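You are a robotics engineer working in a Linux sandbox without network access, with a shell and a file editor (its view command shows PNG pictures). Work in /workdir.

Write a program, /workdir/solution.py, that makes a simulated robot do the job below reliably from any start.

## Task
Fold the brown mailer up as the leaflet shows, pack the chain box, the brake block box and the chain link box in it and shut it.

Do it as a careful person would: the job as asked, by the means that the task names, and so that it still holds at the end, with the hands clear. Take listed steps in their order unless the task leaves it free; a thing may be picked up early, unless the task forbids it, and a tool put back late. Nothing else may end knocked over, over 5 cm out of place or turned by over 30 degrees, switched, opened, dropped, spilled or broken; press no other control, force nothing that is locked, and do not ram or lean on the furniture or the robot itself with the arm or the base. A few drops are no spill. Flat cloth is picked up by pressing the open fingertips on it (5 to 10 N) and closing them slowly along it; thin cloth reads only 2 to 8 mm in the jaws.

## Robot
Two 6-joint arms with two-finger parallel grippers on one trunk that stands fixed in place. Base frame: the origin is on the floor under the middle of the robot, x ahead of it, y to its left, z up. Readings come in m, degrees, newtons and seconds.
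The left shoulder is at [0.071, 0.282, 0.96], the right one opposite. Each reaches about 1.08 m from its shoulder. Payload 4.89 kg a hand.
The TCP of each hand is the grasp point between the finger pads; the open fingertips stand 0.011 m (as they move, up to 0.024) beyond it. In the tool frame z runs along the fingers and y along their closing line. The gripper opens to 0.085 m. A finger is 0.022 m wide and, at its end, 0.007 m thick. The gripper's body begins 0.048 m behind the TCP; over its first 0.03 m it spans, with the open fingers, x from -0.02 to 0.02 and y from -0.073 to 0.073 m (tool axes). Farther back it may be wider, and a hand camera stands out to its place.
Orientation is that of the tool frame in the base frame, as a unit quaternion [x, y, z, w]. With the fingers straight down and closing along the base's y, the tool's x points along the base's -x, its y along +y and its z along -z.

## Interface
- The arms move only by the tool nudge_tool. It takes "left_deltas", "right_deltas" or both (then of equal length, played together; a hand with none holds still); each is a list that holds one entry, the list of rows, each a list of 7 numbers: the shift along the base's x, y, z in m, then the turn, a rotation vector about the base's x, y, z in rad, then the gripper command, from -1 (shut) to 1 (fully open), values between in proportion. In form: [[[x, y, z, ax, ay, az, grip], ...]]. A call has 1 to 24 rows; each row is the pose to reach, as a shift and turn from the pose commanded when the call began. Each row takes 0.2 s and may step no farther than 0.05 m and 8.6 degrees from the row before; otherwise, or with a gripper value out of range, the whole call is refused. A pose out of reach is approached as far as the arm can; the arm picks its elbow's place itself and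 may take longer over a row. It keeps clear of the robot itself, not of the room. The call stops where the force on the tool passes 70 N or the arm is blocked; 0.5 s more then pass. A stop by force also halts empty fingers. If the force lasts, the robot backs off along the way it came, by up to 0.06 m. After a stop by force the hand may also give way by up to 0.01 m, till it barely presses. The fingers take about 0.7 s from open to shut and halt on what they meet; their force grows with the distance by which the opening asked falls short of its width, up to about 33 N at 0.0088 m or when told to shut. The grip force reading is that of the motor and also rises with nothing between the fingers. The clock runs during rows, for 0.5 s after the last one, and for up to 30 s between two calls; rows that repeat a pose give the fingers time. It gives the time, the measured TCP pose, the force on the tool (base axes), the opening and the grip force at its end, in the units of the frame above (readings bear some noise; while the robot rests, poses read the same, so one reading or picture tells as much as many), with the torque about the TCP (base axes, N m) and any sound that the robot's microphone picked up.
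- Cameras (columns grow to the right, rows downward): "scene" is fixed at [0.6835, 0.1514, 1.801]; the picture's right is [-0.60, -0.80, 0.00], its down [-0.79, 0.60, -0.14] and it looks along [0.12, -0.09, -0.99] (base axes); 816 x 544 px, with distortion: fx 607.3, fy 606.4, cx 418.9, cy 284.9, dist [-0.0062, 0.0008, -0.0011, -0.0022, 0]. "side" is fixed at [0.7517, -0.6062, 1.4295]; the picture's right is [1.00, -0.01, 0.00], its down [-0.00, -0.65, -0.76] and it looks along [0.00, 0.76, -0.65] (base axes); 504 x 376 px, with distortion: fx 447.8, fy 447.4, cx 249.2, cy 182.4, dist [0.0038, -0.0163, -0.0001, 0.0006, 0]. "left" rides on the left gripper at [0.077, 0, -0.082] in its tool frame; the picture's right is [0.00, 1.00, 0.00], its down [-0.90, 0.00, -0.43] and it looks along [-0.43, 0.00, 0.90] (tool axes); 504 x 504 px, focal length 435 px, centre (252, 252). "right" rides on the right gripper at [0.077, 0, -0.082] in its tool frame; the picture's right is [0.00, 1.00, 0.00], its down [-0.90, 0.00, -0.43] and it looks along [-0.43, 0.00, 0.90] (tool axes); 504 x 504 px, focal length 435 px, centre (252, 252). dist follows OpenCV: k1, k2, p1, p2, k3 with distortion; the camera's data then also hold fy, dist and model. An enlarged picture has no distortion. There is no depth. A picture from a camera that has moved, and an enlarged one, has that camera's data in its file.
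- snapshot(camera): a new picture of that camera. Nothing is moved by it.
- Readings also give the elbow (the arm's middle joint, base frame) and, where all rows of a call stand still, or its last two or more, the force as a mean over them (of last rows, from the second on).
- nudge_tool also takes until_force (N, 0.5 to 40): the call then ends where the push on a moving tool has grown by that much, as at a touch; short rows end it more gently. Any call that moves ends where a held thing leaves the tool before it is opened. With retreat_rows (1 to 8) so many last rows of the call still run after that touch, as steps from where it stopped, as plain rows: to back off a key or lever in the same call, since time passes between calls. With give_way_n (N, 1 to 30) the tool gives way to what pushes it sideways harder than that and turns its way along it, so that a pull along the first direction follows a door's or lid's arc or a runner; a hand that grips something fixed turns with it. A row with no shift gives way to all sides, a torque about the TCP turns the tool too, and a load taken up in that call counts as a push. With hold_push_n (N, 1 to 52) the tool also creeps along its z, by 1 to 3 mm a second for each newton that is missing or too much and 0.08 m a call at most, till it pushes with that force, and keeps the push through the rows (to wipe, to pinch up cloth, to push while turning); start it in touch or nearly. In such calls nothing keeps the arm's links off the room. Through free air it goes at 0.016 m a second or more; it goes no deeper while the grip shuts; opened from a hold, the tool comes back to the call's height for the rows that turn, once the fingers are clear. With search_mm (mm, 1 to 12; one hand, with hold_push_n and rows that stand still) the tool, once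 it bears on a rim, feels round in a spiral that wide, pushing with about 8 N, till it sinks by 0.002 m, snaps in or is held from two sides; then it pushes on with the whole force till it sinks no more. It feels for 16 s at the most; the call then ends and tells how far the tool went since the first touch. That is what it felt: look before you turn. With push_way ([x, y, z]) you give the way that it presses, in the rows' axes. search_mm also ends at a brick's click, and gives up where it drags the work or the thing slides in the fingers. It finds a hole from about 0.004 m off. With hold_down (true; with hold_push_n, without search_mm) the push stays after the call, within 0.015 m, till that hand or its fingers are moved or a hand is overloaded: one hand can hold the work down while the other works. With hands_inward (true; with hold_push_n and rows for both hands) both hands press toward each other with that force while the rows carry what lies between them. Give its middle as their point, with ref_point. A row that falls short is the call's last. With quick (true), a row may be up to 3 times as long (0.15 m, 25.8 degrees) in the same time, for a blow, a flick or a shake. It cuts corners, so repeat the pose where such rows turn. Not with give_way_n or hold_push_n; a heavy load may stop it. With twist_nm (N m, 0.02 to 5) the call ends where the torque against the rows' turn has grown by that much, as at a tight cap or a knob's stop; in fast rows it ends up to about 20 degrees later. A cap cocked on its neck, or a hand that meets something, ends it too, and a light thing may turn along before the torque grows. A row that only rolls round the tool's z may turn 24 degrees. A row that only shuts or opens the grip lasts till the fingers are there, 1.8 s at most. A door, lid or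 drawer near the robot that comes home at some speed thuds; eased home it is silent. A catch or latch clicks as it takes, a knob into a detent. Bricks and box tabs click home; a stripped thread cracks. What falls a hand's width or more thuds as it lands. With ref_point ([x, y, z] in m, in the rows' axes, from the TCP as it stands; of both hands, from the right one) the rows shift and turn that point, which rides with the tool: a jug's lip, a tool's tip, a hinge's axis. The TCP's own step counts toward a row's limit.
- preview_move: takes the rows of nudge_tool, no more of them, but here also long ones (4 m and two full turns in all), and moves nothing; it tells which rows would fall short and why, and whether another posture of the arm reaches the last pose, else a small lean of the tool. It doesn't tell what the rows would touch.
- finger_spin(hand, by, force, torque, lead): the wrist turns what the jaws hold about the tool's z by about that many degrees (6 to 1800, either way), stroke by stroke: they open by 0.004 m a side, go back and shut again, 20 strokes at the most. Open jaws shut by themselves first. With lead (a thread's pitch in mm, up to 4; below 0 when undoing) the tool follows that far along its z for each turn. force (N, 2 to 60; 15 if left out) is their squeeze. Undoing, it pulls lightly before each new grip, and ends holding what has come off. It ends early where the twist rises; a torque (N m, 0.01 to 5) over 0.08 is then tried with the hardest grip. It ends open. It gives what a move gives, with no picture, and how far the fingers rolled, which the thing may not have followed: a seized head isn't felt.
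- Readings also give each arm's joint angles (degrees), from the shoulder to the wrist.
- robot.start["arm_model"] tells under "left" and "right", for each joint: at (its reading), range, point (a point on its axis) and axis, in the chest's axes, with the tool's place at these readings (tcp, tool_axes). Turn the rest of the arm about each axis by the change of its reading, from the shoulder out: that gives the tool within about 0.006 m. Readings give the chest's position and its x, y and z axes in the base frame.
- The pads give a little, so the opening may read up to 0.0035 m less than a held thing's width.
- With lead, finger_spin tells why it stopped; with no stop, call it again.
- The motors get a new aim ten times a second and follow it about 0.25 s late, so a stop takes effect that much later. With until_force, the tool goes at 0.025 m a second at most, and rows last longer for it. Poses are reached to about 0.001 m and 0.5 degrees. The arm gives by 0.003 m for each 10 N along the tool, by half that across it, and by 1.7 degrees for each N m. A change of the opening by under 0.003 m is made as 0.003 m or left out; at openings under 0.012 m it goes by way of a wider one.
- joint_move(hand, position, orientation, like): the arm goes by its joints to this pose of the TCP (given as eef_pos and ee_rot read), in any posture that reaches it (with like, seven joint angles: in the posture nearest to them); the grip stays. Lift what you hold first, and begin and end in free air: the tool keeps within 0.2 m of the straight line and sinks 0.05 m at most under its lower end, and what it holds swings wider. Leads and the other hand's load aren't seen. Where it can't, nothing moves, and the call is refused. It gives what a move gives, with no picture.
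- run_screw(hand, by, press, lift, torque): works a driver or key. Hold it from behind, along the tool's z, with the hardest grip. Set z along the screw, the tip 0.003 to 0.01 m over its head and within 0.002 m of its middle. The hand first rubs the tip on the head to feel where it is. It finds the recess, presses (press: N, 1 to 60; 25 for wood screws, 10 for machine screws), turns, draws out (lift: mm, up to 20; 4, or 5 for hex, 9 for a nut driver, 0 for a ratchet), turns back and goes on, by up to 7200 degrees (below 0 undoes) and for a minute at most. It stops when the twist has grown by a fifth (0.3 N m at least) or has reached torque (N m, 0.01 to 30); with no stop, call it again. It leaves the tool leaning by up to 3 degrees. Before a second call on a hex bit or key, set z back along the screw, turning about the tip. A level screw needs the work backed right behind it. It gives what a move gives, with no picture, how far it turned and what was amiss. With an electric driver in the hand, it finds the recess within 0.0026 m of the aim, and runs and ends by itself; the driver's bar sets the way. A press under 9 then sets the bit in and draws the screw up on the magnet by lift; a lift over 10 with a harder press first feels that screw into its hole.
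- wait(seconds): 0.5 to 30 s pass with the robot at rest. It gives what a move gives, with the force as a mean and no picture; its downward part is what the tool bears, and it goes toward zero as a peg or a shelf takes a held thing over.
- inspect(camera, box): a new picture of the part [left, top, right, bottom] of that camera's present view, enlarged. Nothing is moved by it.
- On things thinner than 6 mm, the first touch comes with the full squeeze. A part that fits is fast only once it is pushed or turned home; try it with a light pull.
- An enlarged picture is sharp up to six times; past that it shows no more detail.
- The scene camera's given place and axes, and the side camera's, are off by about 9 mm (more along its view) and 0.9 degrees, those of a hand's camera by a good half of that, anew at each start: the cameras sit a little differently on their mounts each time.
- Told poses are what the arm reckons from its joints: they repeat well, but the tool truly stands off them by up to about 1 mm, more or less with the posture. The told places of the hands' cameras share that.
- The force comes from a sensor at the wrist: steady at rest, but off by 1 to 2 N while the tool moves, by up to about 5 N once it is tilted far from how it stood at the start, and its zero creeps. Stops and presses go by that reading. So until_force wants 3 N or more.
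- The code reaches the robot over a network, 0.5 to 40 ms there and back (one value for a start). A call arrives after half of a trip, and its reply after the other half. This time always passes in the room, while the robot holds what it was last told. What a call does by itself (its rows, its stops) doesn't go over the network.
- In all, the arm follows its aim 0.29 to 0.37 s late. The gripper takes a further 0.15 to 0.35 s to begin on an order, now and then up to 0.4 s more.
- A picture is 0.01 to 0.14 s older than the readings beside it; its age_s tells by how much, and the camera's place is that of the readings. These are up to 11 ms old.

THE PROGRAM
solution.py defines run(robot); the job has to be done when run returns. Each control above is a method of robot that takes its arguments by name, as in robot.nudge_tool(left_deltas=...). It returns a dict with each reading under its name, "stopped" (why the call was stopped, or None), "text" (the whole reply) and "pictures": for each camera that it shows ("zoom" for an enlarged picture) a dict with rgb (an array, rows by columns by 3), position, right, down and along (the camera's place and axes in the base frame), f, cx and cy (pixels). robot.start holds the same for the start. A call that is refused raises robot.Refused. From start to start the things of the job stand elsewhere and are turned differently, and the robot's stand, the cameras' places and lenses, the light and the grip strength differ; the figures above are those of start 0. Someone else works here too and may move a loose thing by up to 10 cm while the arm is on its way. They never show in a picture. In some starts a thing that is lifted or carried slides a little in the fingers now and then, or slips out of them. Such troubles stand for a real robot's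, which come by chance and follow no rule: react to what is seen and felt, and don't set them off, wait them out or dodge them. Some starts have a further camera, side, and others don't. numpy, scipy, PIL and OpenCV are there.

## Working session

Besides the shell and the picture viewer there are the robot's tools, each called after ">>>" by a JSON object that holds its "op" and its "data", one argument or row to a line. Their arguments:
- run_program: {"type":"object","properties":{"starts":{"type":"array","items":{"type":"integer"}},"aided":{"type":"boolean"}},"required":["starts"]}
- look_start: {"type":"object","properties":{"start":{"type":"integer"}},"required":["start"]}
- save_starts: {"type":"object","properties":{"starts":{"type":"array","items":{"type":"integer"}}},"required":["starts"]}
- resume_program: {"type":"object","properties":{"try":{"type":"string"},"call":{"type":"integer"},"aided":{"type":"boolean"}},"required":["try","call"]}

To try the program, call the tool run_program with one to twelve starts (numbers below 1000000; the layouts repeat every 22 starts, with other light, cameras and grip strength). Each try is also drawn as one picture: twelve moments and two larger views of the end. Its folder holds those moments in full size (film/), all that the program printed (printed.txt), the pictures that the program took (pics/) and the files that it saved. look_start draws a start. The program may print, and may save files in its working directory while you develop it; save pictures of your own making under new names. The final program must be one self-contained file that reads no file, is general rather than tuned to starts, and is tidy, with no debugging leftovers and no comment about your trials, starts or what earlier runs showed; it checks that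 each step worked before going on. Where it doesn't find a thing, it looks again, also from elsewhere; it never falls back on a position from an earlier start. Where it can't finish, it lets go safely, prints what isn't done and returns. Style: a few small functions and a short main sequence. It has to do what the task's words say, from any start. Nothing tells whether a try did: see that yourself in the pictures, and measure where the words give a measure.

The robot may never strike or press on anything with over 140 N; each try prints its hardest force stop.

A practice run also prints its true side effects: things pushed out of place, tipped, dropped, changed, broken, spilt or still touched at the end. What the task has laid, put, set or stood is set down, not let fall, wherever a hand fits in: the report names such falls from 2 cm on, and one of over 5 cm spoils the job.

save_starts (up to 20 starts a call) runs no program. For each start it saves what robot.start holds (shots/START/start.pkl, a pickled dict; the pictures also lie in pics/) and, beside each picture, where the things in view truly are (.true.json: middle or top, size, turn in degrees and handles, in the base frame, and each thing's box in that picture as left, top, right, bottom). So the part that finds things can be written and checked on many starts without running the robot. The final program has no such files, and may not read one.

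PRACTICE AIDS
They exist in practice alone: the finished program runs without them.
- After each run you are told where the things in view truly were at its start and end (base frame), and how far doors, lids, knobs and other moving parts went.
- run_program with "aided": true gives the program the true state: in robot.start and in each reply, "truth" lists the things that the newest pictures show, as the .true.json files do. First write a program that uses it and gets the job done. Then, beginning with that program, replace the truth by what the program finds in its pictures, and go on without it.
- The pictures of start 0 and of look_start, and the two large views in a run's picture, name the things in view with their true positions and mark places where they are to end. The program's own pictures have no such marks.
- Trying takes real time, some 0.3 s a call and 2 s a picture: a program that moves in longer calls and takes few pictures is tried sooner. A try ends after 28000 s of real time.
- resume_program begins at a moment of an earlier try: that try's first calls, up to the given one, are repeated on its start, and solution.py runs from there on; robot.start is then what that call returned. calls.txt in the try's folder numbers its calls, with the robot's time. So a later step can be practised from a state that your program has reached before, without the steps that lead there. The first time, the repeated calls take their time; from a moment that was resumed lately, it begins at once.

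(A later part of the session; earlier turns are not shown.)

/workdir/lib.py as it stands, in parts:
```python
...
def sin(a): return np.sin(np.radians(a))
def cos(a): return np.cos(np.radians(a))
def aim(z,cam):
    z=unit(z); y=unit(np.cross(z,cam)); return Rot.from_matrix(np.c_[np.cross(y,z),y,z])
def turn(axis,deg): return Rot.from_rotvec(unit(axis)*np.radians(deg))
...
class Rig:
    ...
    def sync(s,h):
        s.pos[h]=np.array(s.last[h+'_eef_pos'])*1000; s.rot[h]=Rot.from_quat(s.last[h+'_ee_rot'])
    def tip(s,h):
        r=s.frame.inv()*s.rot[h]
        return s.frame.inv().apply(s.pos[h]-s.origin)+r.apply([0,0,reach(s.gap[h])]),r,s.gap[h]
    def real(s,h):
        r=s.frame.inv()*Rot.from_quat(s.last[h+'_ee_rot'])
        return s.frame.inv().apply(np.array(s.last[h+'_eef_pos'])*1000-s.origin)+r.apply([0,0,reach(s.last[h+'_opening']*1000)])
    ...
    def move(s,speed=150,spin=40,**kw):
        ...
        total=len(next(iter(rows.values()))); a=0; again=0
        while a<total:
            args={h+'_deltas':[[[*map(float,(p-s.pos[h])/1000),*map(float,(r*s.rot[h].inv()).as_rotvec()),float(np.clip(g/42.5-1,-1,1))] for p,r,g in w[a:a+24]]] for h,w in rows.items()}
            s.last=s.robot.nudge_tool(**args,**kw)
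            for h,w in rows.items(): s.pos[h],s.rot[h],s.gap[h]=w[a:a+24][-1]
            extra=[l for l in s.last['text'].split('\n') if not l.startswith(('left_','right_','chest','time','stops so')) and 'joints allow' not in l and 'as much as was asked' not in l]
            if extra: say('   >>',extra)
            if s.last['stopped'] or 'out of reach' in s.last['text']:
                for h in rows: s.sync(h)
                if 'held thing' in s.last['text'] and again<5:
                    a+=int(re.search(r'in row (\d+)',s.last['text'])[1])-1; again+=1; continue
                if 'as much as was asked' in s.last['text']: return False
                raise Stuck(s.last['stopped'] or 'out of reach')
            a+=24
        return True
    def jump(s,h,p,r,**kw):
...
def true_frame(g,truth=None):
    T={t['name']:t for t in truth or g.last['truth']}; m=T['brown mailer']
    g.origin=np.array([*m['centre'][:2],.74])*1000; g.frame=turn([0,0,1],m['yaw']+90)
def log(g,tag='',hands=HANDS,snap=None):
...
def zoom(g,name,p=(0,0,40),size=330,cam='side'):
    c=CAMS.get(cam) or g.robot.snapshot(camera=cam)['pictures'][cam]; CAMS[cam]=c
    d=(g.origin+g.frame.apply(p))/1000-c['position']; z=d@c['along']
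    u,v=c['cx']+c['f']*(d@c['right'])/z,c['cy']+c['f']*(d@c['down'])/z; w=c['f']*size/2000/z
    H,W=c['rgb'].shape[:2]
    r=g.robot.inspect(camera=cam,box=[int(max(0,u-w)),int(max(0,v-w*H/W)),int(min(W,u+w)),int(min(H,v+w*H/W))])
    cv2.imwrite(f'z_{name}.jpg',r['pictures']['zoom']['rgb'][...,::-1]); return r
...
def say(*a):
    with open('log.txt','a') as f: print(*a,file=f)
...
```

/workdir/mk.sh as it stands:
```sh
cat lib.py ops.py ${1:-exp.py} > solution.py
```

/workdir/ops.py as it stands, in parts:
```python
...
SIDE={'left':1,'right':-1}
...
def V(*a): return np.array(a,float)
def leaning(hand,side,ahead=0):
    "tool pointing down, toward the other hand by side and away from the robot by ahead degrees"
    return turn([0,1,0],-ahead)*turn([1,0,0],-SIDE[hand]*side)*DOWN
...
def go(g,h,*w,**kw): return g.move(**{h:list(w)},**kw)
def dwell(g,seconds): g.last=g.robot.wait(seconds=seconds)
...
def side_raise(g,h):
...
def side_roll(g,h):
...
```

>>> {"op": "resume_program", "data": {
  "try": "048_start12",
  "call": 103,
  "aided": true
}}

```text
start 12: the program ran to its end; ended at 261 s after 9 calls; force stops 0; side effects: mailer is still touched; mailer left back ear is still touched; mailer right roll is still touched; mailer left side is still touched; picture: runs/049_start12/film.png
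truly, at the start (base frame, m): brown mailer middle [0.752, 0.211, 0.741], turned -90.0 degrees; chain box middle [0.687, -0.18, 0.758], turned 104.0 degrees; brown mailer inside top [0.756, 0.211, 0.743], turned -90.0 degrees; brake block box middle [0.772, -0.157, 0.758], turned 99.0 degrees; chain link box middle [0.857, -0.148, 0.757], turned 106.0 degrees; brown mailer left front ear middle [0.661, 0.326, 0.741], turned to -0.0 degrees (shut 90.0, open 0.0); brown mailer front wall middle [0.66, 0.211, 0.741], turned to 0.0 degrees (shut 90.0, open 0.0); brown mailer left outer wall middle [0.752, 0.341, 0.741], turned to -0.0 degrees (shut 90.0, open 0.0); brown mailer left wall top middle [0.752, 0.381, 0.741], turned to 0.0 degrees (shut 90.0, open 0.0); order board middle [0.773, -0.162, 0.744], turned 102.0 degrees; brown mailer left inner wall middle [0.752, 0.42, 0.741], turned to 0.0 degrees (shut 90.0, open 0.0); brown mailer right front ear middle [0.661, 0.096, 0.741], turned to -0.0 degrees (shut 90.0, open 0.0); brown mailer left back ear middle [0.844, 0.327, 0.741], turned to 0.0 degrees (shut 90.0, open 0.0); brown mailer back wall middle [0.846, 0.212, 0.741], turned to -0.0 degrees (shut 90.0, open 0.0); brown mailer right outer wall middle [0.753, 0.081, 0.741], turned to -0.0 degrees (shut 90.0, open 0.0); brown mailer right inner wall middle [0.753, 0.002, 0.741], turned to 0.0 degrees (shut 90.0, open 0.0)
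truly, at the end (base frame, m): brown mailer middle [0.666, 0.212, 0.741], turned -91.0 degrees; chain box middle [0.687, -0.18, 0.758], turned 104.0 degrees; brown mailer inside top [0.67, 0.212, 0.743], turned -91.0 degrees; brake block box middle [0.772, -0.157, 0.758], turned 99.0 degrees; chain link box middle [0.857, -0.148, 0.757], turned 106.0 degrees; brown mailer left back ear middle [0.698, 0.302, 0.776], turned to 88.4 degrees (shut 90.0, open 0.0); brown mailer right outer wall middle [0.665, 0.119, 0.778], turned to 90.3 degrees (shut 90.0, open 0.0); brown mailer right inner wall middle [0.665, 0.126, 0.779], turned to 98.4 degrees (shut 90.0, open 0.0); brown mailer right front ear middle [0.629, 0.123, 0.779], turned to 89.9 degrees (shut 90.0, open 0.0); brown mailer right back ear middle [0.696, 0.122, 0.776], turned to 89.9 degrees (shut 90.0, open 0.0); brown mailer right wall top middle [0.665, 0.123, 0.815], turned to 81.9 degrees (shut 90.0, open 0.0); brown mailer left outer wall middle [0.668, 0.342, 0.741], turned to -0.0 degrees (shut 90.0, open 0.0); brown mailer left front ear middle [0.632, 0.302, 0.779], turned to 91.9 degrees (shut 90.0, open 0.0); brown mailer left inner wall middle [0.669, 0.385, 0.778], turned to 89.0 degrees (shut 90.0, open 0.0); brown mailer left wall top middle [0.669, 0.382, 0.742], turned to 1.4 degrees (shut 90.0, open 0.0); brown mailer back wall middle [0.722, 0.212, 0.778], turned to 91.0 degrees (shut 90.0, open 0.0)
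truly, parts that move: brown mailer left front ear turns from 90 (shut) to 0 (open) degrees: -0 at the start, -0 to 92 on the way, 91.9 at the end; brown mailer front wall turns from 90 (shut) to 0 (open) degrees: 0 at the start, 0 to 82.2 on the way, 82.2 at the end; brown mailer left outer wall turns from 90 (shut) to 0 (open) degrees: -0 at the start, -0 to 1.3 on the way, -0 at the end; brown mailer left wall top turns from 90 (shut) to 0 (open) degrees: 0 at the start, 0 to 1.4 on the way, 1.4 at the end; brown mailer left inner wall turns from 90 (shut) to 0 (open) degrees: 0 at the start, 0 to 89.1 on the way, 89 at the end; brown mailer right front ear turns from 90 (shut) to 0 (open) degrees: -0 at the start, -0 to 99.4 on the way, 89.9 at the end; brown mailer left back ear turns from 90 (shut) to 0 (open) degrees: 0 at the start, 0 to 89.4 on the way, 88.4 at the end; brown mailer back wall turns from 90 (shut) to 0 (open) degrees: -0 at the start, -0 to 92.4 on the way, 91 at the end
```

```bash
cd /workdir && ./L
```

```text
== /workdir/runs/049_start12
start@245 L(33,90,5) F(-1,-1,26) o3.2 R(-11,-88,46) F(1,5,1) o13.3 M=0,0,1y-1t0 lbe=89 lfe=92 liw=89 lwt=1 rbe=90 rfe=90 riw=126 rlw=-2 row=90 rwt=45
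shut@248 R(-9,-90,49) F(-1,5,0) o10.4 M=0,-1,2y-1t0 lbe=88 riw=125 rwt=51
F10@250 R(-9,-91,48) F(-3,1,9) o9.4 M=0,-1,1y-1t0 riw=121 rwt=58
F20@252 R(-9,-91,48) F(-5,-1,19) o9.4 riw=120 rwt=60
F30@254 R(-9,-91,46) F(-8,-3,28) o9.4 riw=119
F40@256 R(-6,-91,32) F(-3,-5,29) o9.7 bw=91 rwt=61
F50@258 R(-6,-91,9) F(-1,-5,35) o9.7 riw=118 rwt=62
   >> ['heard: click, click']
open@261 R(-7,-89,7) F(-3,0,30) o30.2 riw=98 rwt=82
```

```bash
cd /workdir
cat >> ops.py <<'E'
def lock(g,h):
    s=SIDE[h]; R=leaning(h,0,20)
    go(g,h,((-3,s*90,46),R,0),(None,),(None,)); log(g,'shut',h)
    go(g,h,((15,s*90,16),),speed=25); log(g,'deep',h)
    go(g,h,*[(None,)]*5,hold_push_n=40,push_way=[0,0,-1]); log(g,f'F40',h)
    go(g,h,(None,None,20),*[(None,)]*7,hold_push_n=40,push_way=[0,0,-1]); log(g,f'open',h)
    g.sync(h); go(g,h,((-3,s*90,46),)); log(g,'up',h)
E
cat > exp.py <<'E'
def main(g):
    go(g,'left',*[(None,)]*3,hold_push_n=25,push_way=[0,0,-1],hold_down=True)
    h='right'; o='left'
    side_raise(g,h); side_roll(g,h); lock(g,h)
    go(g,h,(None,None,0),(None,),(None,)); go(g,h,*[(None,)]*5,hold_push_n=15,push_way=[0,0,-1],hold_down=True)
    g.sync(o); go(g,o,(None,None,14),(None,),(g.tip(o)[0]+[-20,0,85],)); log(g,'let go',o); true_frame(g)
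    side_raise(g,o); side_roll(g,o); lock(g,o)
    zoom(g,'a',(0,0,60),400)
E
sh mk.sh
```

```text
(no output)
```

>>> {"op": "resume_program", "data": {
  "try": "047_start12",
  "call": 82,
  "aided": true
}}

```text
start 12: the program ran to its end; ended at 307 s after 52 calls; force stops 0; side effects: mailer right side is still touched; mailer right inner is still touched; picture: runs/050_start12/film.png
truly, at the start (base frame, m): brown mailer middle [0.752, 0.211, 0.741], turned -90.0 degrees; chain box middle [0.687, -0.18, 0.758], turned 104.0 degrees; brown mailer inside top [0.756, 0.211, 0.743], turned -90.0 degrees; brake block box middle [0.772, -0.157, 0.758], turned 99.0 degrees; chain link box middle [0.857, -0.148, 0.757], turned 106.0 degrees; brown mailer left front ear middle [0.661, 0.326, 0.741], turned to -0.0 degrees (shut 90.0, open 0.0); brown mailer front wall middle [0.66, 0.211, 0.741], turned to 0.0 degrees (shut 90.0, open 0.0); brown mailer left outer wall middle [0.752, 0.341, 0.741], turned to -0.0 degrees (shut 90.0, open 0.0); brown mailer left wall top middle [0.752, 0.381, 0.741], turned to 0.0 degrees (shut 90.0, open 0.0); order board middle [0.773, -0.162, 0.744], turned 102.0 degrees; brown mailer left inner wall middle [0.752, 0.42, 0.741], turned to 0.0 degrees (shut 90.0, open 0.0); brown mailer right front ear middle [0.661, 0.096, 0.741], turned to -0.0 degrees (shut 90.0, open 0.0); brown mailer left back ear middle [0.844, 0.327, 0.741], turned to 0.0 degrees (shut 90.0, open 0.0); brown mailer back wall middle [0.846, 0.212, 0.741], turned to -0.0 degrees (shut 90.0, open 0.0); brown mailer right outer wall middle [0.753, 0.081, 0.741], turned to -0.0 degrees (shut 90.0, open 0.0); brown mailer right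 inner wall middle [0.753, 0.002, 0.741], turned to 0.0 degrees (shut 90.0, open 0.0)
truly, at the end (base frame, m): brown mailer middle [0.672, 0.212, 0.742], turned -93.0 degrees; chain box middle [0.687, -0.18, 0.758], turned 104.0 degrees; brown mailer inside top [0.676, 0.212, 0.743], turned -93.0 degrees; brake block box middle [0.772, -0.157, 0.758], turned 99.0 degrees; chain link box middle [0.857, -0.148, 0.757], turned 106.0 degrees; brown mailer right inner wall middle [0.668, 0.126, 0.782], turned to 117.8 degrees (shut 90.0, open 0.0); brown mailer right outer wall middle [0.668, 0.119, 0.778], turned to 90.3 degrees (shut 90.0, open 0.0); brown mailer left inner wall middle [0.676, 0.299, 0.779], turned to 93.1 degrees (shut 90.0, open 0.0); brown mailer right front ear middle [0.633, 0.124, 0.779], turned to 89.9 degrees (shut 90.0, open 0.0); brown mailer left outer wall middle [0.676, 0.306, 0.778], turned to 89.6 degrees (shut 90.0, open 0.0); brown mailer left front ear middle [0.641, 0.304, 0.779], turned to 89.6 degrees (shut 90.0, open 0.0); brown mailer left wall top middle [0.676, 0.302, 0.815], turned to 86.4 degrees (shut 90.0, open 0.0); brown mailer right wall top middle [0.668, 0.123, 0.816], turned to 61.9 degrees (shut 90.0, open 0.0); brown mailer front wall middle [0.612, 0.215, 0.777], turned to 83.6 degrees (shut 90.0, open 0.0); brown mailer left lid wing middle [0.734, 0.319, 0.869], turned to -1.3 degrees (shut 90.0, open 0.0); brown mailer right lid wing middle [0.724, 0.101, 0.869], turned to -1.4 degrees (shut 90.0, open 0.0)
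truly, parts that move: brown mailer left front ear turns from 90 (shut) to 0 (open) degrees: -0 at the start, -0 to 92 on the way, 89.6 at the end; brown mailer front wall turns from 90 (shut) to 0 (open) degrees: 0 at the start, 0 to 83.6 on the way, 83.6 at the end; brown mailer left outer wall turns from 90 (shut) to 0 (open) degrees: -0 at the start, -0 to 90.4 on the way, 89.6 at the end; brown mailer left wall top turns from 90 (shut) to 0 (open) degrees: 0 at the start, -0.3 to 86.8 on the way, 86.4 at the end; brown mailer left inner wall turns from 90 (shut) to 0 (open) degrees: 0 at the start, 0 to 135.5 on the way, 93.1 at the end; brown mailer right front ear turns from 90 (shut) to 0 (open) degrees: -0 at the start, -0 to 92.2 on the way, 89.9 at the end; brown mailer left back ear turns from 90 (shut) to 0 (open) degrees: 0 at the start, 0 to 90.1 on the way, 89.5 at the end; brown mailer back wall turns from 90 (shut) to 0 (open) degrees: -0 at the start, -0 to 92.4 on the way, 90.9 at the end
```

```bash
cd /workdir && ./L
```

```text
== /workdir/runs/050_start12
start@215 L(32,91,6) F(-7,1,24) o2.9 R(-111,-260,90) F(-1,0,0) M=0,0,2y-2t0 bw=92 fw=82 l=-4 lbe=89 lfe=92 liw=89 llw=-1 lwt=1 rbe=89 riw=89
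pinch@219 R(-15,-180,46) F(0,0,0) o3.2 rfe=92 riw=80
r20@221 R(-15,-167,73) F(-1,-1,-1) o3.2 M=0,0,3y-2t1 low=1 riw=75 row=17
r40@222 R(-16,-144,96) F(-1,-2,0) o3.6 M=0,0,2y-2t0 low=0 riw=66 row=38
r50@224 R(-15,-130,105) F(-2,-2,0) o4.0 riw=62 row=48
rel@230 R(-15,-149,136) F(0,0,1) o29.9 M=1,0,2y-2t0 riw=72
a@233 R(-13,-140,57) F(0,0,-1) o70.6 riw=104 row=30 rwt=2
a@234 R(-13,-121,73) F(-1,-2,-1) o70.9 riw=94 row=44
b@235 R(-11,-78,79) F(-1,-7,0) o60.1 riw=84 rlw=-3 row=84 rwt=-3
c@238 R(-8,-71,51) F(0,0,1) o51.5 M=1,0,1y-2t0 rbe=90 riw=120 row=90 rwt=5
g35@239 R(-8,-77,46) F(0,0,2) o34.9 bw=91 rbe=91 riw=133 rwt=6
g22@240 R(-8,-82,46) F(1,7,0) o24.8 rbe=90 rfe=90 riw=136 rlw=-2 rwt=15
g14@242 R(-8,-86,46) F(2,6,0) o17.3 M=1,0,1y-1t0 rbe=91 riw=129 rwt=34
g10@244 R(-8,-88,46) F(1,5,0) o13.7 riw=126 rwt=44
g6@246 R(-8,-89,46) F(1,4,0) o11.2 rbe=90 riw=124 rwt=51
shut@248 R(-5,-90,46) F(-5,-2,1) o9.7 M=2,0,1y-1t0 riw=122 rwt=56
deep@250 R(11,-90,29) F(-14,-8,26) o10.1 M=5,0,1y1t0 riw=120 rwt=60
F40@252 R(15,-89,17) F(-6,-7,29) o10.1 riw=119
open@254 R(14,-87,13) F(-10,-6,40) o19.4 rbe=91 rfe=91 riw=110 rwt=69
up@255 R(-2,-92,24) F(0,2,0) o20.2 M=3,0,2y0t0 lbe=88 rbe=90 rfe=90 riw=120 rwt=55
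let go@265 L(11,91,77) F(-1,0,-2) o12.2 M=5,-1,2y-1t0 lbe=86 riw=119 rwt=60
pinch@269 L(-18,179,33) F(1,-2,-1) o3.2 M=0,0,2y-1t0 liw=80 lwt=0 rwt=61
r20@270 L(-18,168,62) F(0,3,-2) o3.2 M=0,0,3y-1t1 liw=75 low=18
r40@272 L(-17,145,85) F(-1,5,1) o3.6 M=1,0,1y-1t0 lbe=87 liw=64 low=41
r50@273 L(-17,130,95) F(-2,4,2) o4.0 lbe=88 liw=59 low=53
rel@279 L(-18,149,123) F(-1,0,-2) o29.9 M=1,0,2y-1t0 liw=72 rlw=-1
a@282 L(-16,140,44) F(2,1,1) o71.3 M=1,0,2y-2t0 liw=111 low=36 lwt=3 riw=118
a@284 L(-15,120,61) F(2,1,0) o69.5 liw=108 low=37
b@286 L(-14,76,66) F(1,2,0) o58.3 lbe=89 liw=91 low=85 lwt=2
c@288 L(-11,71,37) F(-1,0,-1) o49.0 M=1,0,1y-2t0 lbe=90 lfe=89 liw=130 low=89 lwt=5
   >> ['stopped in row 3 (left hand): the held thing left the tool; the commanded pose is now the measured one']
g35@291 L(-9,78,46) F(-1,-1,-2) o36.0 M=1,-1,1y-2t0 liw=132 lwt=8
g22@293 L(-8,83,46) F(0,-4,-2) o24.1 M=1,0,1y-2t0 lfe=90 liw=134 low=90 lwt=18
g14@294 L(-8,87,46) F(0,-5,-2) o17.6 M=1,1,2y-2t0 liw=130 lwt=32 rwt=62
g10@296 L(-8,89,46) F(-1,-4,-1) o13.7 liw=126 lwt=44
g6@298 L(-8,90,46) F(-1,1,-1) o10.8 liw=123 lwt=53
shut@300 L(-5,90,46) F(-4,1,0) o9.7 M=3,0,1y-3t0 liw=122 lwt=58
deep@302 L(12,89,26) F(-17,-3,22) o10.1 M=6,-1,1y-4t0 fw=83 liw=119 lwt=60
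F40@304 L(16,89,15) F(-7,-2,29) o10.1 liw=118 lwt=61
   >> ['heard: click, click']
open@306 L(15,89,11) F(-10,-2,40) o19.4 liw=94 lwt=87
up@307 L(-3,91,26) F(-1,0,-2) o20.2 M=3,0,2y-3t0 fw=84 liw=93 lwt=86
```

```bash
cd /workdir && awk '$2>240 && $2<250' runs/050_start12/calls.txt | tr '\n' ';'; python3 - <<'E'
s=open('/workdir/lib.py').read()
s=s.replace("""        s.pos[h]=np.array(s.last[h+'_eef_pos'])*1000; s.rot[h]=Rot.from_quat(s.last[h+'_ee_rot'])
""","""        f=np.array(s.last[h+'_ft_force']); R=s.rot[h]=Rot.from_quat(s.last[h+'_ee_rot'])
        give=R.apply(R.inv().apply(f)*[.29,.29,.5])*(np.linalg.norm(f)>4)
        s.pos[h]=np.array(s.last[h+'_eef_pos'])*1000-give
""")
s=s.replace("""            a+=24
""","""            a+=24
        for h in rows:
            free=np.linalg.norm(s.last[h+'_ft_force'])<4
            if 'hold_push_n' in kw or free and np.linalg.norm(np.array(s.last[h+'_eef_pos'])*1000-s.pos[h])>2.2:
                if free: say('   resync',h,np.array(s.last[h+'_eef_pos'])*1000-s.pos[h])
                s.sync(h)
""")
open('/workdir/lib.py','w').write(s)
s=open('/workdir/ops.py').read()
s=s[:s.index('def lock')]+'''def press(g,h,force,rows=5,gap=None,**kw):
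    go(g,h,*[(None,None,gap)]*rows,hold_push_n=force,push_way=[0,0,-1],**kw)
def lock(g,h):
    s=SIDE[h]; R=leaning(h,0,15)
    go(g,h,(None,None,15),(None,),((-5,s*89,46),R),((0,s*88.5,19),),speed=60); log(g,'deep',h)
    go(g,h,((0,s*90,18),R,10),(None,),(None,),(None,)); log(g,'close',h)
    for F in (15,25,35,45):
        press(g,h,F); log(g,f'F{F}',h)
    go(g,h,((0,s*90,20),),(None,None,20),(None,),((-3,s*90,46),)); log(g,'up',h)
'''
open('/workdir/ops.py','w').write(s)
E
cat > exp.py <<'E'
def main(g):
    press(g,'left',25,3,hold_down=True)
    h='right'; o='left'
    lock(g,h)
    go(g,h,(None,None,0),(None,),(None,)); press(g,h,15,hold_down=True)
    go(g,o,(g.real(o)+[0,0,2],),(None,None,14),(None,),(g.real(o)+[-20,0,85],)); log(g,'let go',o); true_frame(g)
    side_raise(g,o); side_roll(g,o); lock(g,o)
    zoom(g,'a',(0,0,60),400)
E
sh mk.sh
```

```text
98 240.4 s nudge_tool;99 242.4 s nudge_tool;100 244.2 s nudge_tool;101 246.1 s nudge_tool;102 247.7 s nudge_tool;103 249.8 s nudge_tool;
```

>>> {"op": "resume_program", "data": {
  "try": "050_start12",
  "call": 101,
  "aided": true
}}

```text
start 12: the program ran to its end; ended at 314 s after 40 calls; force stops 0; side effects: mailer right side is still touched; mailer right inner is still touched; picture: runs/051_start12/film.png
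truly, at the start (base frame, m): brown mailer middle [0.752, 0.211, 0.741], turned -90.0 degrees; chain box middle [0.687, -0.18, 0.758], turned 104.0 degrees; brown mailer inside top [0.756, 0.211, 0.743], turned -90.0 degrees; brake block box middle [0.772, -0.157, 0.758], turned 99.0 degrees; chain link box middle [0.857, -0.148, 0.757], turned 106.0 degrees; brown mailer left front ear middle [0.661, 0.326, 0.741], turned to -0.0 degrees (shut 90.0, open 0.0); brown mailer front wall middle [0.66, 0.211, 0.741], turned to 0.0 degrees (shut 90.0, open 0.0); brown mailer left outer wall middle [0.752, 0.341, 0.741], turned to -0.0 degrees (shut 90.0, open 0.0); brown mailer left wall top middle [0.752, 0.381, 0.741], turned to 0.0 degrees (shut 90.0, open 0.0); order board middle [0.773, -0.162, 0.744], turned 102.0 degrees; brown mailer left inner wall middle [0.752, 0.42, 0.741], turned to 0.0 degrees (shut 90.0, open 0.0); brown mailer right front ear middle [0.661, 0.096, 0.741], turned to -0.0 degrees (shut 90.0, open 0.0); brown mailer left back ear middle [0.844, 0.327, 0.741], turned to 0.0 degrees (shut 90.0, open 0.0); brown mailer back wall middle [0.846, 0.212, 0.741], turned to -0.0 degrees (shut 90.0, open 0.0); brown mailer right outer wall middle [0.753, 0.081, 0.741], turned to -0.0 degrees (shut 90.0, open 0.0); brown mailer right inner wall middle [0.753, 0.002, 0.741], turned to 0.0 degrees (shut 90.0, open 0.0)
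truly, at the end (base frame, m): brown mailer middle [0.665, 0.213, 0.742], turned -91.0 degrees; chain box middle [0.687, -0.18, 0.758], turned 104.0 degrees; brown mailer inside top [0.669, 0.213, 0.744], turned -91.0 degrees; brake block box middle [0.772, -0.157, 0.758], turned 99.0 degrees; chain link box middle [0.857, -0.148, 0.757], turned 106.0 degrees; brown mailer left wall top middle [0.666, 0.302, 0.816], turned to 87.1 degrees (shut 90.0, open 0.0); brown mailer right wall top middle [0.664, 0.122, 0.816], turned to 61.4 degrees (shut 90.0, open 0.0); brown mailer right inner wall middle [0.664, 0.125, 0.782], turned to 118.3 degrees (shut 90.0, open 0.0); brown mailer right outer wall middle [0.664, 0.119, 0.778], turned to 90.3 degrees (shut 90.0, open 0.0); brown mailer right front ear middle [0.629, 0.123, 0.779], turned to 89.9 degrees (shut 90.0, open 0.0); brown mailer left inner wall middle [0.666, 0.299, 0.78], turned to 92.3 degrees (shut 90.0, open 0.0); brown mailer left outer wall middle [0.666, 0.306, 0.779], turned to 89.6 degrees (shut 90.0, open 0.0); brown mailer left front ear middle [0.631, 0.303, 0.78], turned to 89.8 degrees (shut 90.0, open 0.0); brown mailer left lid wing middle [0.723, 0.32, 0.87], turned to -1.1 degrees (shut 90.0, open 0.0); brown mailer right lid wing middle [0.721, 0.102, 0.869], turned to -1.5 degrees (shut 90.0, open 0.0); brown mailer front wall middle [0.605, 0.213, 0.778], turned to 83.7 degrees (shut 90.0, open 0.0)
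truly, parts that move: brown mailer left front ear turns from 90 (shut) to 0 (open) degrees: -0 at the start, -0 to 92 on the way, 89.8 at the end; brown mailer front wall turns from 90 (shut) to 0 (open) degrees: 0 at the start, 0 to 83.7 on the way, 83.7 at the end; brown mailer left outer wall turns from 90 (shut) to 0 (open) degrees: -0 at the start, -0.4 to 90.4 on the way, 89.6 at the end; brown mailer left wall top turns from 90 (shut) to 0 (open) degrees: 0 at the start, -0.2 to 88.4 on the way, 87.1 at the end; brown mailer left inner wall turns from 90 (shut) to 0 (open) degrees: 0 at the start, 0 to 134.3 on the way, 92.3 at the end; brown mailer right front ear turns from 90 (shut) to 0 (open) degrees: -0 at the start, -0 to 92.2 on the way, 89.9 at the end; brown mailer left back ear turns from 90 (shut) to 0 (open) degrees: 0 at the start, 0 to 90.1 on the way, 89.5 at the end; brown mailer back wall turns from 90 (shut) to 0 (open) degrees: -0 at the start, -0 to 92.4 on the way, 91 at the end
```

```bash
cd /workdir && ./L
```

```text
== /workdir/runs/051_start12
start@247 L(34,90,5) F(-1,-1,26) o3.2 R(-11,-89,45) F(1,1,1) o10.4 M=0,0,2y-1t0 lbe=89 lfe=92 liw=89 lwt=1 rbe=90 rfe=90 riw=123 rlw=-2 row=90 rwt=53
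deep@251 R(-1,-88,21) F(-1,2,3) o15.8 M=0,0,1y-1t0 bw=91 riw=124 rwt=50
   >> ['stopped in row 4 (right hand): the held thing left the tool; the commanded pose is now the measured one']
close@254 R(0,-89,19) F(-2,2,2) o10.8 riw=121 rwt=57
F15@256 R(0,-90,11) F(-2,-1,13) o10.4 riw=120 rwt=59
F25@257 R(0,-89,10) F(-4,0,24) o10.8 riw=110 rwt=69
F35@259 R(0,-89,10) F(-6,-3,34) o10.8
F45@261 R(0,-89,10) F(-8,-5,44) o10.8 M=1,0,1y-1t0
   resync right [-4.9 -1.8 -1.7]
up@263 R(-8,-92,44) F(1,2,-1) o20.2 M=0,0,2y-1t0 riw=121 rwt=52
   resync left [-4.   0.2 -0.4]
let go@269 L(9,90,90) F(-1,1,-2) o14.0 M=-1,-1,2y-1t0 fw=82 l=-2 lbe=87 llw=-1 riw=119 rwt=60
pinch@272 L(-14,181,46) F(2,0,-1) o3.6 M=1,0,2y-1t0 liw=80 lwt=0 rwt=61
r20@273 L(-15,168,74) F(0,2,-2) o2.9 M=1,0,3y-1t1 liw=75 low=16
r40@275 L(-15,144,97) F(-2,3,-1) o3.2 liw=66 low=38
r50@276 L(-14,130,106) F(-2,2,0) o3.6 liw=62 low=48
rel@283 L(-15,149,136) F(-1,0,-2) o29.9 M=1,0,2y-1t0 liw=72
a@286 L(-13,141,57) F(2,1,1) o71.3 M=2,0,2y-1t0 liw=104 low=30 lwt=2
a@288 L(-13,120,74) F(2,1,-1) o69.8 liw=95 low=44
b@289 L(-11,76,79) F(2,2,0) o58.3 lbe=89 liw=91 low=86
c@292 L(-8,71,50) F(-1,1,-1) o50.8 M=2,-1,2y-1t0 liw=122 low=88 lwt=4
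g35@293 L(-8,78,47) F(-1,-2,-1) o34.9 lbe=90 lfe=89 liw=134 low=90 lwt=5
g22@295 L(-8,83,46) F(0,-6,-1) o23.0 M=2,0,2y-1t0 lfe=90 lwt=18
g14@297 L(-8,87,46) F(0,-6,-2) o16.6 liw=128 lwt=36
g10@299 L(-8,88,46) F(0,-5,-1) o13.0 M=2,1,2y-1t0 liw=125 lwt=47 riw=118
g6@301 L(-8,89,46) F(0,-2,-1) o10.1 M=2,0,2y-1t1 liw=122 lwt=55
deep@303 L(0,88,20) F(-1,-2,1) o15.5 M=2,0,1y-1t0 liw=124 lwt=50
close@305 L(0,90,19) F(-1,-2,0) o10.4 liw=122 lwt=56
   >> ['stopped in row 1 (left hand): the held thing left the tool; the commanded pose is now the measured one']
F15@307 L(1,90,10) F(-2,-3,12) o9.7 liw=103 lwt=77
   >> ['heard: click, click']
F25@309 L(1,90,9) F(-6,-1,24) o10.1 liw=100 lwt=81
F35@311 L(1,90,9) F(-7,-1,33) o9.7 liw=95 lwt=85
F45@312 L(1,90,8) F(-9,-1,44) o9.7 liw=92 lwt=88
   resync left [-5.6  0.1  0.8]
up@314 L(-9,90,47) F(-1,0,-1) o19.4 M=1,1,2y-1t0 lwt=87
```

```bash
cd /workdir && sed -i 's/go(g,h,((0,s\*90,18),R,10)/go(g,h,((0,s*90,16),R,0)/; s/((0,s\*88.5,19),),speed=60/((0,s*88.5,16),),speed=60/' ops.py && sh mk.sh && grep -n "s\*90,16" solution.py
```

```text
214:    go(g,h,((0,s*90,16),R,0),(None,),(None,),(None,)); log(g,'close',h)
```

>>> {"op": "resume_program", "data": {
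  "try": "050_start12",
  "call": 101,
  "aided": true
}}

```text
start 12: the program ran to its end; ended at 313 s after 38 calls; force stops 0; side effects: mailer right side is still touched; mailer right inner is still touched; picture: runs/052_start12/film.png
truly, at the start (base frame, m): brown mailer middle [0.752, 0.211, 0.741], turned -90.0 degrees; chain box middle [0.687, -0.18, 0.758], turned 104.0 degrees; brown mailer inside top [0.756, 0.211, 0.743], turned -90.0 degrees; brake block box middle [0.772, -0.157, 0.758], turned 99.0 degrees; chain link box middle [0.857, -0.148, 0.757], turned 106.0 degrees; brown mailer left front ear middle [0.661, 0.326, 0.741], turned to -0.0 degrees (shut 90.0, open 0.0); brown mailer front wall middle [0.66, 0.211, 0.741], turned to 0.0 degrees (shut 90.0, open 0.0); brown mailer left outer wall middle [0.752, 0.341, 0.741], turned to -0.0 degrees (shut 90.0, open 0.0); brown mailer left wall top middle [0.752, 0.381, 0.741], turned to 0.0 degrees (shut 90.0, open 0.0); order board middle [0.773, -0.162, 0.744], turned 102.0 degrees; brown mailer left inner wall middle [0.752, 0.42, 0.741], turned to 0.0 degrees (shut 90.0, open 0.0); brown mailer right front ear middle [0.661, 0.096, 0.741], turned to -0.0 degrees (shut 90.0, open 0.0); brown mailer left back ear middle [0.844, 0.327, 0.741], turned to 0.0 degrees (shut 90.0, open 0.0); brown mailer back wall middle [0.846, 0.212, 0.741], turned to -0.0 degrees (shut 90.0, open 0.0); brown mailer right outer wall middle [0.753, 0.081, 0.741], turned to -0.0 degrees (shut 90.0, open 0.0); brown mailer right inner wall middle [0.753, 0.002, 0.741], turned to 0.0 degrees (shut 90.0, open 0.0)
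truly, at the end (base frame, m): brown mailer middle [0.661, 0.213, 0.743], turned -90.0 degrees; chain box middle [0.687, -0.18, 0.758], turned 104.0 degrees; brown mailer inside top [0.665, 0.213, 0.744], turned -90.0 degrees; brake block box middle [0.772, -0.157, 0.758], turned 99.0 degrees; chain link box middle [0.857, -0.148, 0.757], turned 106.0 degrees; brown mailer left wall top middle [0.661, 0.302, 0.817], turned to 81.1 degrees (shut 90.0, open 0.0); brown mailer right wall top middle [0.661, 0.122, 0.816], turned to 60.9 degrees (shut 90.0, open 0.0); brown mailer right inner wall middle [0.661, 0.126, 0.782], turned to 118.8 degrees (shut 90.0, open 0.0); brown mailer right outer wall middle [0.661, 0.119, 0.778], turned to 90.3 degrees (shut 90.0, open 0.0); brown mailer left inner wall middle [0.661, 0.299, 0.782], turned to 98.2 degrees (shut 90.0, open 0.0); brown mailer left outer wall middle [0.661, 0.306, 0.78], turned to 89.7 degrees (shut 90.0, open 0.0); brown mailer right front ear middle [0.626, 0.123, 0.779], turned to 90.0 degrees (shut 90.0, open 0.0); brown mailer left front ear middle [0.626, 0.303, 0.781], turned to 89.6 degrees (shut 90.0, open 0.0); brown mailer left back ear middle [0.692, 0.303, 0.778], turned to 89.5 degrees (shut 90.0, open 0.0); brown mailer left lid wing middle [0.718, 0.32, 0.871], turned to -1.1 degrees (shut 90.0, open 0.0); brown mailer right lid wing middle [0.718, 0.102, 0.869], turned to -1.5 degrees (shut 90.0, open 0.0)
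truly, parts that move: brown mailer left front ear turns from 90 (shut) to 0 (open) degrees: -0 at the start, -0 to 91.9 on the way, 89.6 at the end; brown mailer front wall turns from 90 (shut) to 0 (open) degrees: 0 at the start, 0 to 83.1 on the way, 83.1 at the end; brown mailer left outer wall turns from 90 (shut) to 0 (open) degrees: -0 at the start, -0.1 to 90.4 on the way, 89.7 at the end; brown mailer left wall top turns from 90 (shut) to 0 (open) degrees: 0 at the start, -0.2 to 81.6 on the way, 81.1 at the end; brown mailer left inner wall turns from 90 (shut) to 0 (open) degrees: 0 at the start, 0 to 135.4 on the way, 98.2 at the end; brown mailer right front ear turns from 90 (shut) to 0 (open) degrees: -0 at the start, -0 to 90 on the way, 90 at the end; brown mailer left back ear turns from 90 (shut) to 0 (open) degrees: 0 at the start, 0 to 90.1 on the way, 89.5 at the end; brown mailer back wall turns from 90 (shut) to 0 (open) degrees: -0 at the start, -0 to 91.2 on the way, 91 at the end
```

```bash
cd /workdir && ./L | grep -v "^r[0-9]\|^[abc]@\|^g[0-9]"; ./M
```

```text
== /workdir/runs/052_start12
start@247 L(34,90,5) F(-1,-1,26) o3.2 R(-11,-89,45) F(1,1,1) o10.4 M=0,0,2y-1t0 bw=91 lbe=89 lfe=92 liw=89 lwt=1 rfe=90 riw=123 rlw=-2 row=90 rwt=53
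deep@251 R(-1,-88,17) F(-1,3,3) o15.8 M=0,0,1y-1t0 fw=83 riw=124 rwt=50
close@252 R(-1,-90,16) F(0,3,1) o9.4 M=0,0,2y-1t0 riw=122 rwt=58
F15@254 R(0,-90,16) F(-6,-2,16) o9.4 M=1,0,1y-1t0 riw=120 rwt=59
F25@256 R(0,-90,16) F(-8,-4,25) o9.4 rwt=60
F35@257 R(1,-90,12) F(-8,-5,32) o9.4 riw=118 rwt=61
F45@259 R(1,-90,11) F(-10,-7,44) o9.4 riw=112 rwt=68
   resync right [-6.6 -1.8 -2.5]
up@261 R(-10,-92,43) F(0,2,0) o20.9 M=-2,-1,2y-2t0 riw=122 rwt=50
   resync left [-3.5  0.6 -0.2]
let go@267 L(10,89,90) F(-1,0,-2) o14.0 M=-2,-2,2y-1t0 l=-2 lbe=87 llw=-1 riw=120 rwt=60
pinch@270 L(-15,181,46) F(0,1,-1) o3.2 M=0,0,2y-1t0 liw=80 lwt=0 riw=119
rel@281 L(-15,149,136) F(-1,0,-1) o29.9 M=1,0,1y-1t0 liw=72
   resync left [-0.5 -0.8  2.1]
deep@302 L(-1,88,18) F(-1,-1,2) o15.8 M=1,1,1y-1t0 lwt=48
close@304 L(0,91,16) F(-3,2,3) o9.4 liw=122 lwt=58
F15@306 L(0,91,16) F(-5,2,16) o9.4 liw=120 lwt=60
F25@307 L(0,91,16) F(-7,2,25) o9.4 liw=119 lwt=61
F35@309 L(1,91,12) F(-10,2,33) o9.4 liw=118 lwt=62
   >> ['heard: click, click']
F45@311 L(1,91,10) F(-11,3,44) o9.4 liw=99 lwt=82
   resync left [-6.3 -0.2  1.2]
up@313 L(-10,90,47) F(-1,0,-2) o19.4 M=-2,2,3y0t1 liw=98 lwt=81
```

```bash
cd /workdir
python3 - <<'E'
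s=open('/workdir/ops.py').read()
s=s[:s.index('def lock')]+'''def lock(g,h,helper=None):
    s=SIDE[h]; R=leaning(h,0,15)
    go(g,h,(None,None,15),(None,),((-5,s*89,46),R),((0,s*88.5,14),),speed=60); log(g,'deep',h)
    go(g,h,((0,s*90,13),R,0),(None,),(None,),(None,)); log(g,'close',h)
    if helper:
        p=g.real(helper); Y=-s*60
        go(g,helper,(p+[0,0,2],),(None,None,14),(None,),(p+[-20,0,82],),((-90,Y,90),),((-88,Y,55),),*[((x,Y,55),) for x in (-78,-72,-68,-65)],speed=240); log(g,'push')
    for F in (30,40,50):
        press(g,h,F); log(g,f'F{F}',h)
    press(g,h,45,8,20); log(g,f'open',h)
    go(g,h,((0,s*90,46),)); log(g,'up',h,snap='scene')
'''
open('/workdir/ops.py','w').write(s)
E
cat > exp.py <<'E'
def main(g):
    press(g,'left',25,3,hold_down=True)
    h='right'; o='left'
    lock(g,h,o)
    go(g,h,(None,None,0),(None,),(None,)); press(g,h,15,hold_down=True)
    go(g,o,((-95,60,55),),((-95,150,110),)); log(g,'let go',o); true_frame(g)
    side_raise(g,o); side_roll(g,o); lock(g,o)
    zoom(g,'a',(0,0,60),400)
E
sh mk.sh
```

```text
(no output)
```

>>> {"op": "resume_program", "data": {
  "try": "050_start12",
  "call": 101,
  "aided": true
}}

```text
start 12: the program ran to its end; ended at 313 s after 41 calls; force stops 0; side effects: mailer right side is still touched; mailer right inner is still touched; picture: runs/053_start12/film.png
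truly, at the start (base frame, m): brown mailer middle [0.752, 0.211, 0.741], turned -90.0 degrees; chain box middle [0.687, -0.18, 0.758], turned 104.0 degrees; brown mailer inside top [0.756, 0.211, 0.743], turned -90.0 degrees; brake block box middle [0.772, -0.157, 0.758], turned 99.0 degrees; chain link box middle [0.857, -0.148, 0.757], turned 106.0 degrees; brown mailer left front ear middle [0.661, 0.326, 0.741], turned to -0.0 degrees (shut 90.0, open 0.0); brown mailer front wall middle [0.66, 0.211, 0.741], turned to 0.0 degrees (shut 90.0, open 0.0); brown mailer left outer wall middle [0.752, 0.341, 0.741], turned to -0.0 degrees (shut 90.0, open 0.0); brown mailer left wall top middle [0.752, 0.381, 0.741], turned to 0.0 degrees (shut 90.0, open 0.0); order board middle [0.773, -0.162, 0.744], turned 102.0 degrees; brown mailer left inner wall middle [0.752, 0.42, 0.741], turned to 0.0 degrees (shut 90.0, open 0.0); brown mailer right front ear middle [0.661, 0.096, 0.741], turned to -0.0 degrees (shut 90.0, open 0.0); brown mailer left back ear middle [0.844, 0.327, 0.741], turned to 0.0 degrees (shut 90.0, open 0.0); brown mailer back wall middle [0.846, 0.212, 0.741], turned to -0.0 degrees (shut 90.0, open 0.0); brown mailer right outer wall middle [0.753, 0.081, 0.741], turned to -0.0 degrees (shut 90.0, open 0.0); brown mailer right inner wall middle [0.753, 0.002, 0.741], turned to 0.0 degrees (shut 90.0, open 0.0)
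truly, at the end (base frame, m): brown mailer middle [0.666, 0.212, 0.742], turned -91.0 degrees; chain box middle [0.687, -0.18, 0.758], turned 104.0 degrees; brown mailer inside top [0.67, 0.212, 0.743], turned -91.0 degrees; brake block box middle [0.772, -0.157, 0.758], turned 99.0 degrees; chain link box middle [0.857, -0.148, 0.757], turned 106.0 degrees; brown mailer left wall top middle [0.668, 0.302, 0.815], turned to 94.8 degrees (shut 90.0, open 0.0); brown mailer right wall top middle [0.664, 0.122, 0.814], turned to 93.0 degrees (shut 90.0, open 0.0); brown mailer right outer wall middle [0.664, 0.119, 0.778], turned to 89.7 degrees (shut 90.0, open 0.0); brown mailer right inner wall middle [0.664, 0.125, 0.778], turned to 87.4 degrees (shut 90.0, open 0.0); brown mailer left inner wall middle [0.668, 0.299, 0.778], turned to 85.5 degrees (shut 90.0, open 0.0); brown mailer left outer wall middle [0.668, 0.306, 0.779], turned to 89.7 degrees (shut 90.0, open 0.0); brown mailer right front ear middle [0.633, 0.123, 0.777], turned to 89.5 degrees (shut 90.0, open 0.0); brown mailer left front ear middle [0.636, 0.303, 0.777], turned to 89.5 degrees (shut 90.0, open 0.0); brown mailer left back ear middle [0.7, 0.301, 0.777], turned to 89.5 degrees (shut 90.0, open 0.0); brown mailer left lid wing middle [0.728, 0.32, 0.869], turned to -1.3 degrees (shut 90.0, open 0.0); brown mailer right lid wing middle [0.723, 0.101, 0.869], turned to -1.5 degrees (shut 90.0, open 0.0)
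truly, parts that move: brown mailer left front ear turns from 90 (shut) to 0 (open) degrees: -0 at the start, -0 to 91.9 on the way, 89.5 at the end; brown mailer front wall turns from 90 (shut) to 0 (open) degrees: 0 at the start, 0 to 88.6 on the way, 88.6 at the end; brown mailer left outer wall turns from 90 (shut) to 0 (open) degrees: -0 at the start, -0 to 90.5 on the way, 89.7 at the end; brown mailer left wall top turns from 90 (shut) to 0 (open) degrees: 0 at the start, -0.2 to 95 on the way, 94.8 at the end; brown mailer left inner wall turns from 90 (shut) to 0 (open) degrees: 0 at the start, 0 to 141.6 on the way, 85.5 at the end; brown mailer right front ear turns from 90 (shut) to 0 (open) degrees: -0 at the start, -0 to 90.2 on the way, 89.5 at the end; brown mailer left back ear turns from 90 (shut) to 0 (open) degrees: 0 at the start, 0 to 90.2 on the way, 89.5 at the end; brown mailer back wall turns from 90 (shut) to 0 (open) degrees: -0 at the start, -0 to 91.2 on the way, 89.3 at the end
```

```bash
cd /workdir && ./L | grep -v "^r[0-9]\|^[abc]@\|^g[0-9]"; ./M
```

```text
== /workdir/runs/053_start12
start@247 L(34,90,5) F(-1,-1,26) o3.2 R(-11,-89,45) F(1,1,1) o10.4 M=0,0,2y-1t0 bw=91 lbe=89 lfe=92 liw=89 lwt=1 rfe=90 riw=123 rlw=-2 row=90 rwt=53
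deep@251 R(0,-88,15) F(-1,2,3) o15.8 M=0,0,1y-1t0 fw=83 riw=124 rwt=50
close@252 R(0,-90,14) F(-1,2,1) o9.4 riw=122 rwt=58
push@256 L(-70,60,54) F(-5,2,-1) o13.7 R(1,-91,14) F(2,-1,3) o9.7 M=4,-1,1y-3t0 l=-1 lbe=87 riw=120 rwt=60
F30@258 R(1,-91,14) F(-4,-6,29) o9.7 M=4,-1,2y-3t0 riw=119 rwt=61
F40@259 R(2,-91,11) F(-6,-8,38) o9.7 riw=114 rwt=66
   >> ['heard: click, click']
F50@261 R(2,-91,9) F(-7,-10,49) o9.7 M=4,-1,2y-2t0 bw=89 fw=88 riw=96 rwt=85
open@264 R(1,-88,7) F(-6,-3,45) o19.4 M=4,-1,1y-2t0 riw=86 rwt=94
   resync right [-5.8 -2.9 -0.3]
up@266 R(-6,-93,46) F(0,0,0) o19.4 M=2,-3,1y-2t0 rwt=93
   resync left [-3.6  0.2  0.1]
let go@271 L(-99,150,110) F(-1,0,-2) o14.0 M=1,-3,1y-1t0 riw=87
pinch@274 L(-15,181,46) F(0,0,-1) o3.2 M=0,0,1y-1t0 liw=80 lwt=0
rel@285 L(-16,149,136) F(-1,0,-1) o29.9 M=1,1,1y-1t0 liw=72
   resync left [-0.1 -2.2  0.7]
deep@302 L(-1,89,15) F(-1,-4,2) o16.6 liw=127 lwt=47
   resync left [-0.7  2.2  0.3]
close@304 L(-1,92,13) F(-2,-2,1) o9.4 liw=122 lwt=58
F30@305 L(0,92,12) F(-10,-1,27) o9.4 liw=119 lwt=60
F40@307 L(0,92,10) F(-12,-1,37) o9.4 liw=107 lwt=73
   >> ['heard: click, click']
F50@309 L(0,92,9) F(-18,-1,48) o9.4 fw=89 liw=92 lwt=88
open@312 L(0,92,8) F(-12,-2,45) o19.4 liw=85 lwt=95
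   resync left [-5.2  0.1  2.4]
up@313 L(-5,90,48) F(-1,0,-2) o19.4 M=0,2,2y-1t0 liw=86
```

```bash
cd /workdir
tail -3 runs/053_start12/calls.txt; cat >> ops.py <<'E'
def U(a): return V(-sin(a),0,cos(a))
HINGE=V(57.5,0,74.6)
def tuck(g,h):
    s=SIDE[h]
    def P(lid,flap,r=32,gap=0):
        return (HINGE+108.4*U(lid)+r*U(lid+flap)+[0,s*30,0],aim(-U(lid+flap),[0,s,0]),gap)
    go(g,h,((-30,s*110,200),),P(0,0,100,60),P(0,0,32,60)); go(g,h,P(0,0),(None,),(None,),(None,)); log(g,'pinch',h)
    for Q in ((.1,.2,.3),(.4,.5,.6),(.7,.8,.9,1)):
        go(g,h,*[P(-38*t,108*t) for t in Q]); log(g,'tuck',h)
    dwell(g,6); zoom(g,'a',(0,0,120),500)
    go(g,h,P(-30,85),P(-22,65)); go(g,h,P(-22,65,32,40),(None,),P(-22,65,100,40)); log(g,'rel',h,'scene')
def wing(g,h,lid=-20):
    s=SIDE[h]; T=turn([0,1,0],-lid)
    P=lambda w,y,az=0,u=50:(HINGE+T.apply(V(-w,s*y,u)),T*turn([0,0,1],s*az)*leaning(h,62),0)
    go(g,h,P(40,200,0,70),P(-35,185),P(-35,120)); log(g,'wing0',h)
    go(g,h,P(-5,120),P(15,114),P(29,100,10)); log(g,'wing1',h)
    go(g,h,P(35,82,15),P(35,63,18),P(28,48,18),P(16,39,18),speed=80); dwell(g,1.5); log(g,'wing2',h); zoom(g,h,(0,0,120),400)
    go(g,h,P(28,48,18),P(35,63,18),P(33,114,10),P(40,200,0,70)); log(g,'wing3',(),'scene')
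def clamp(g,h,X=-25,ahead=35):
    s=SIDE[h]; R=leaning(h,0,ahead)
    go(g,h,((X-45,s*130,120),R,30),((X-35,s*90,100),),((X,s*90,50),)); go(g,h,(None,None,0),(None,),(None,)); press(g,h,12,hold_down=True); log(g,'clamp',h); true_frame(g)
def unclamp(g,h):
    p=g.real(h); go(g,h,(p,),(None,None,24),(None,),(p+[-35,0,55],),(p+[-45,SIDE[h]*50,75],))
E
cat > exp.py <<'E'
def main(g):
    press(g,'right',15,3,hold_down=True)
    unclamp(g,'left'); tuck(g,'left'); wing(g,'left'); clamp(g,'left'); unclamp(g,'right'); wing(g,'right')
    zoom(g,'e',(0,0,120),400)
E
sh mk.sh
```

```text
140 312.9 s snapshot
141 312.9 s snapshot
142 312.9 s inspect
```

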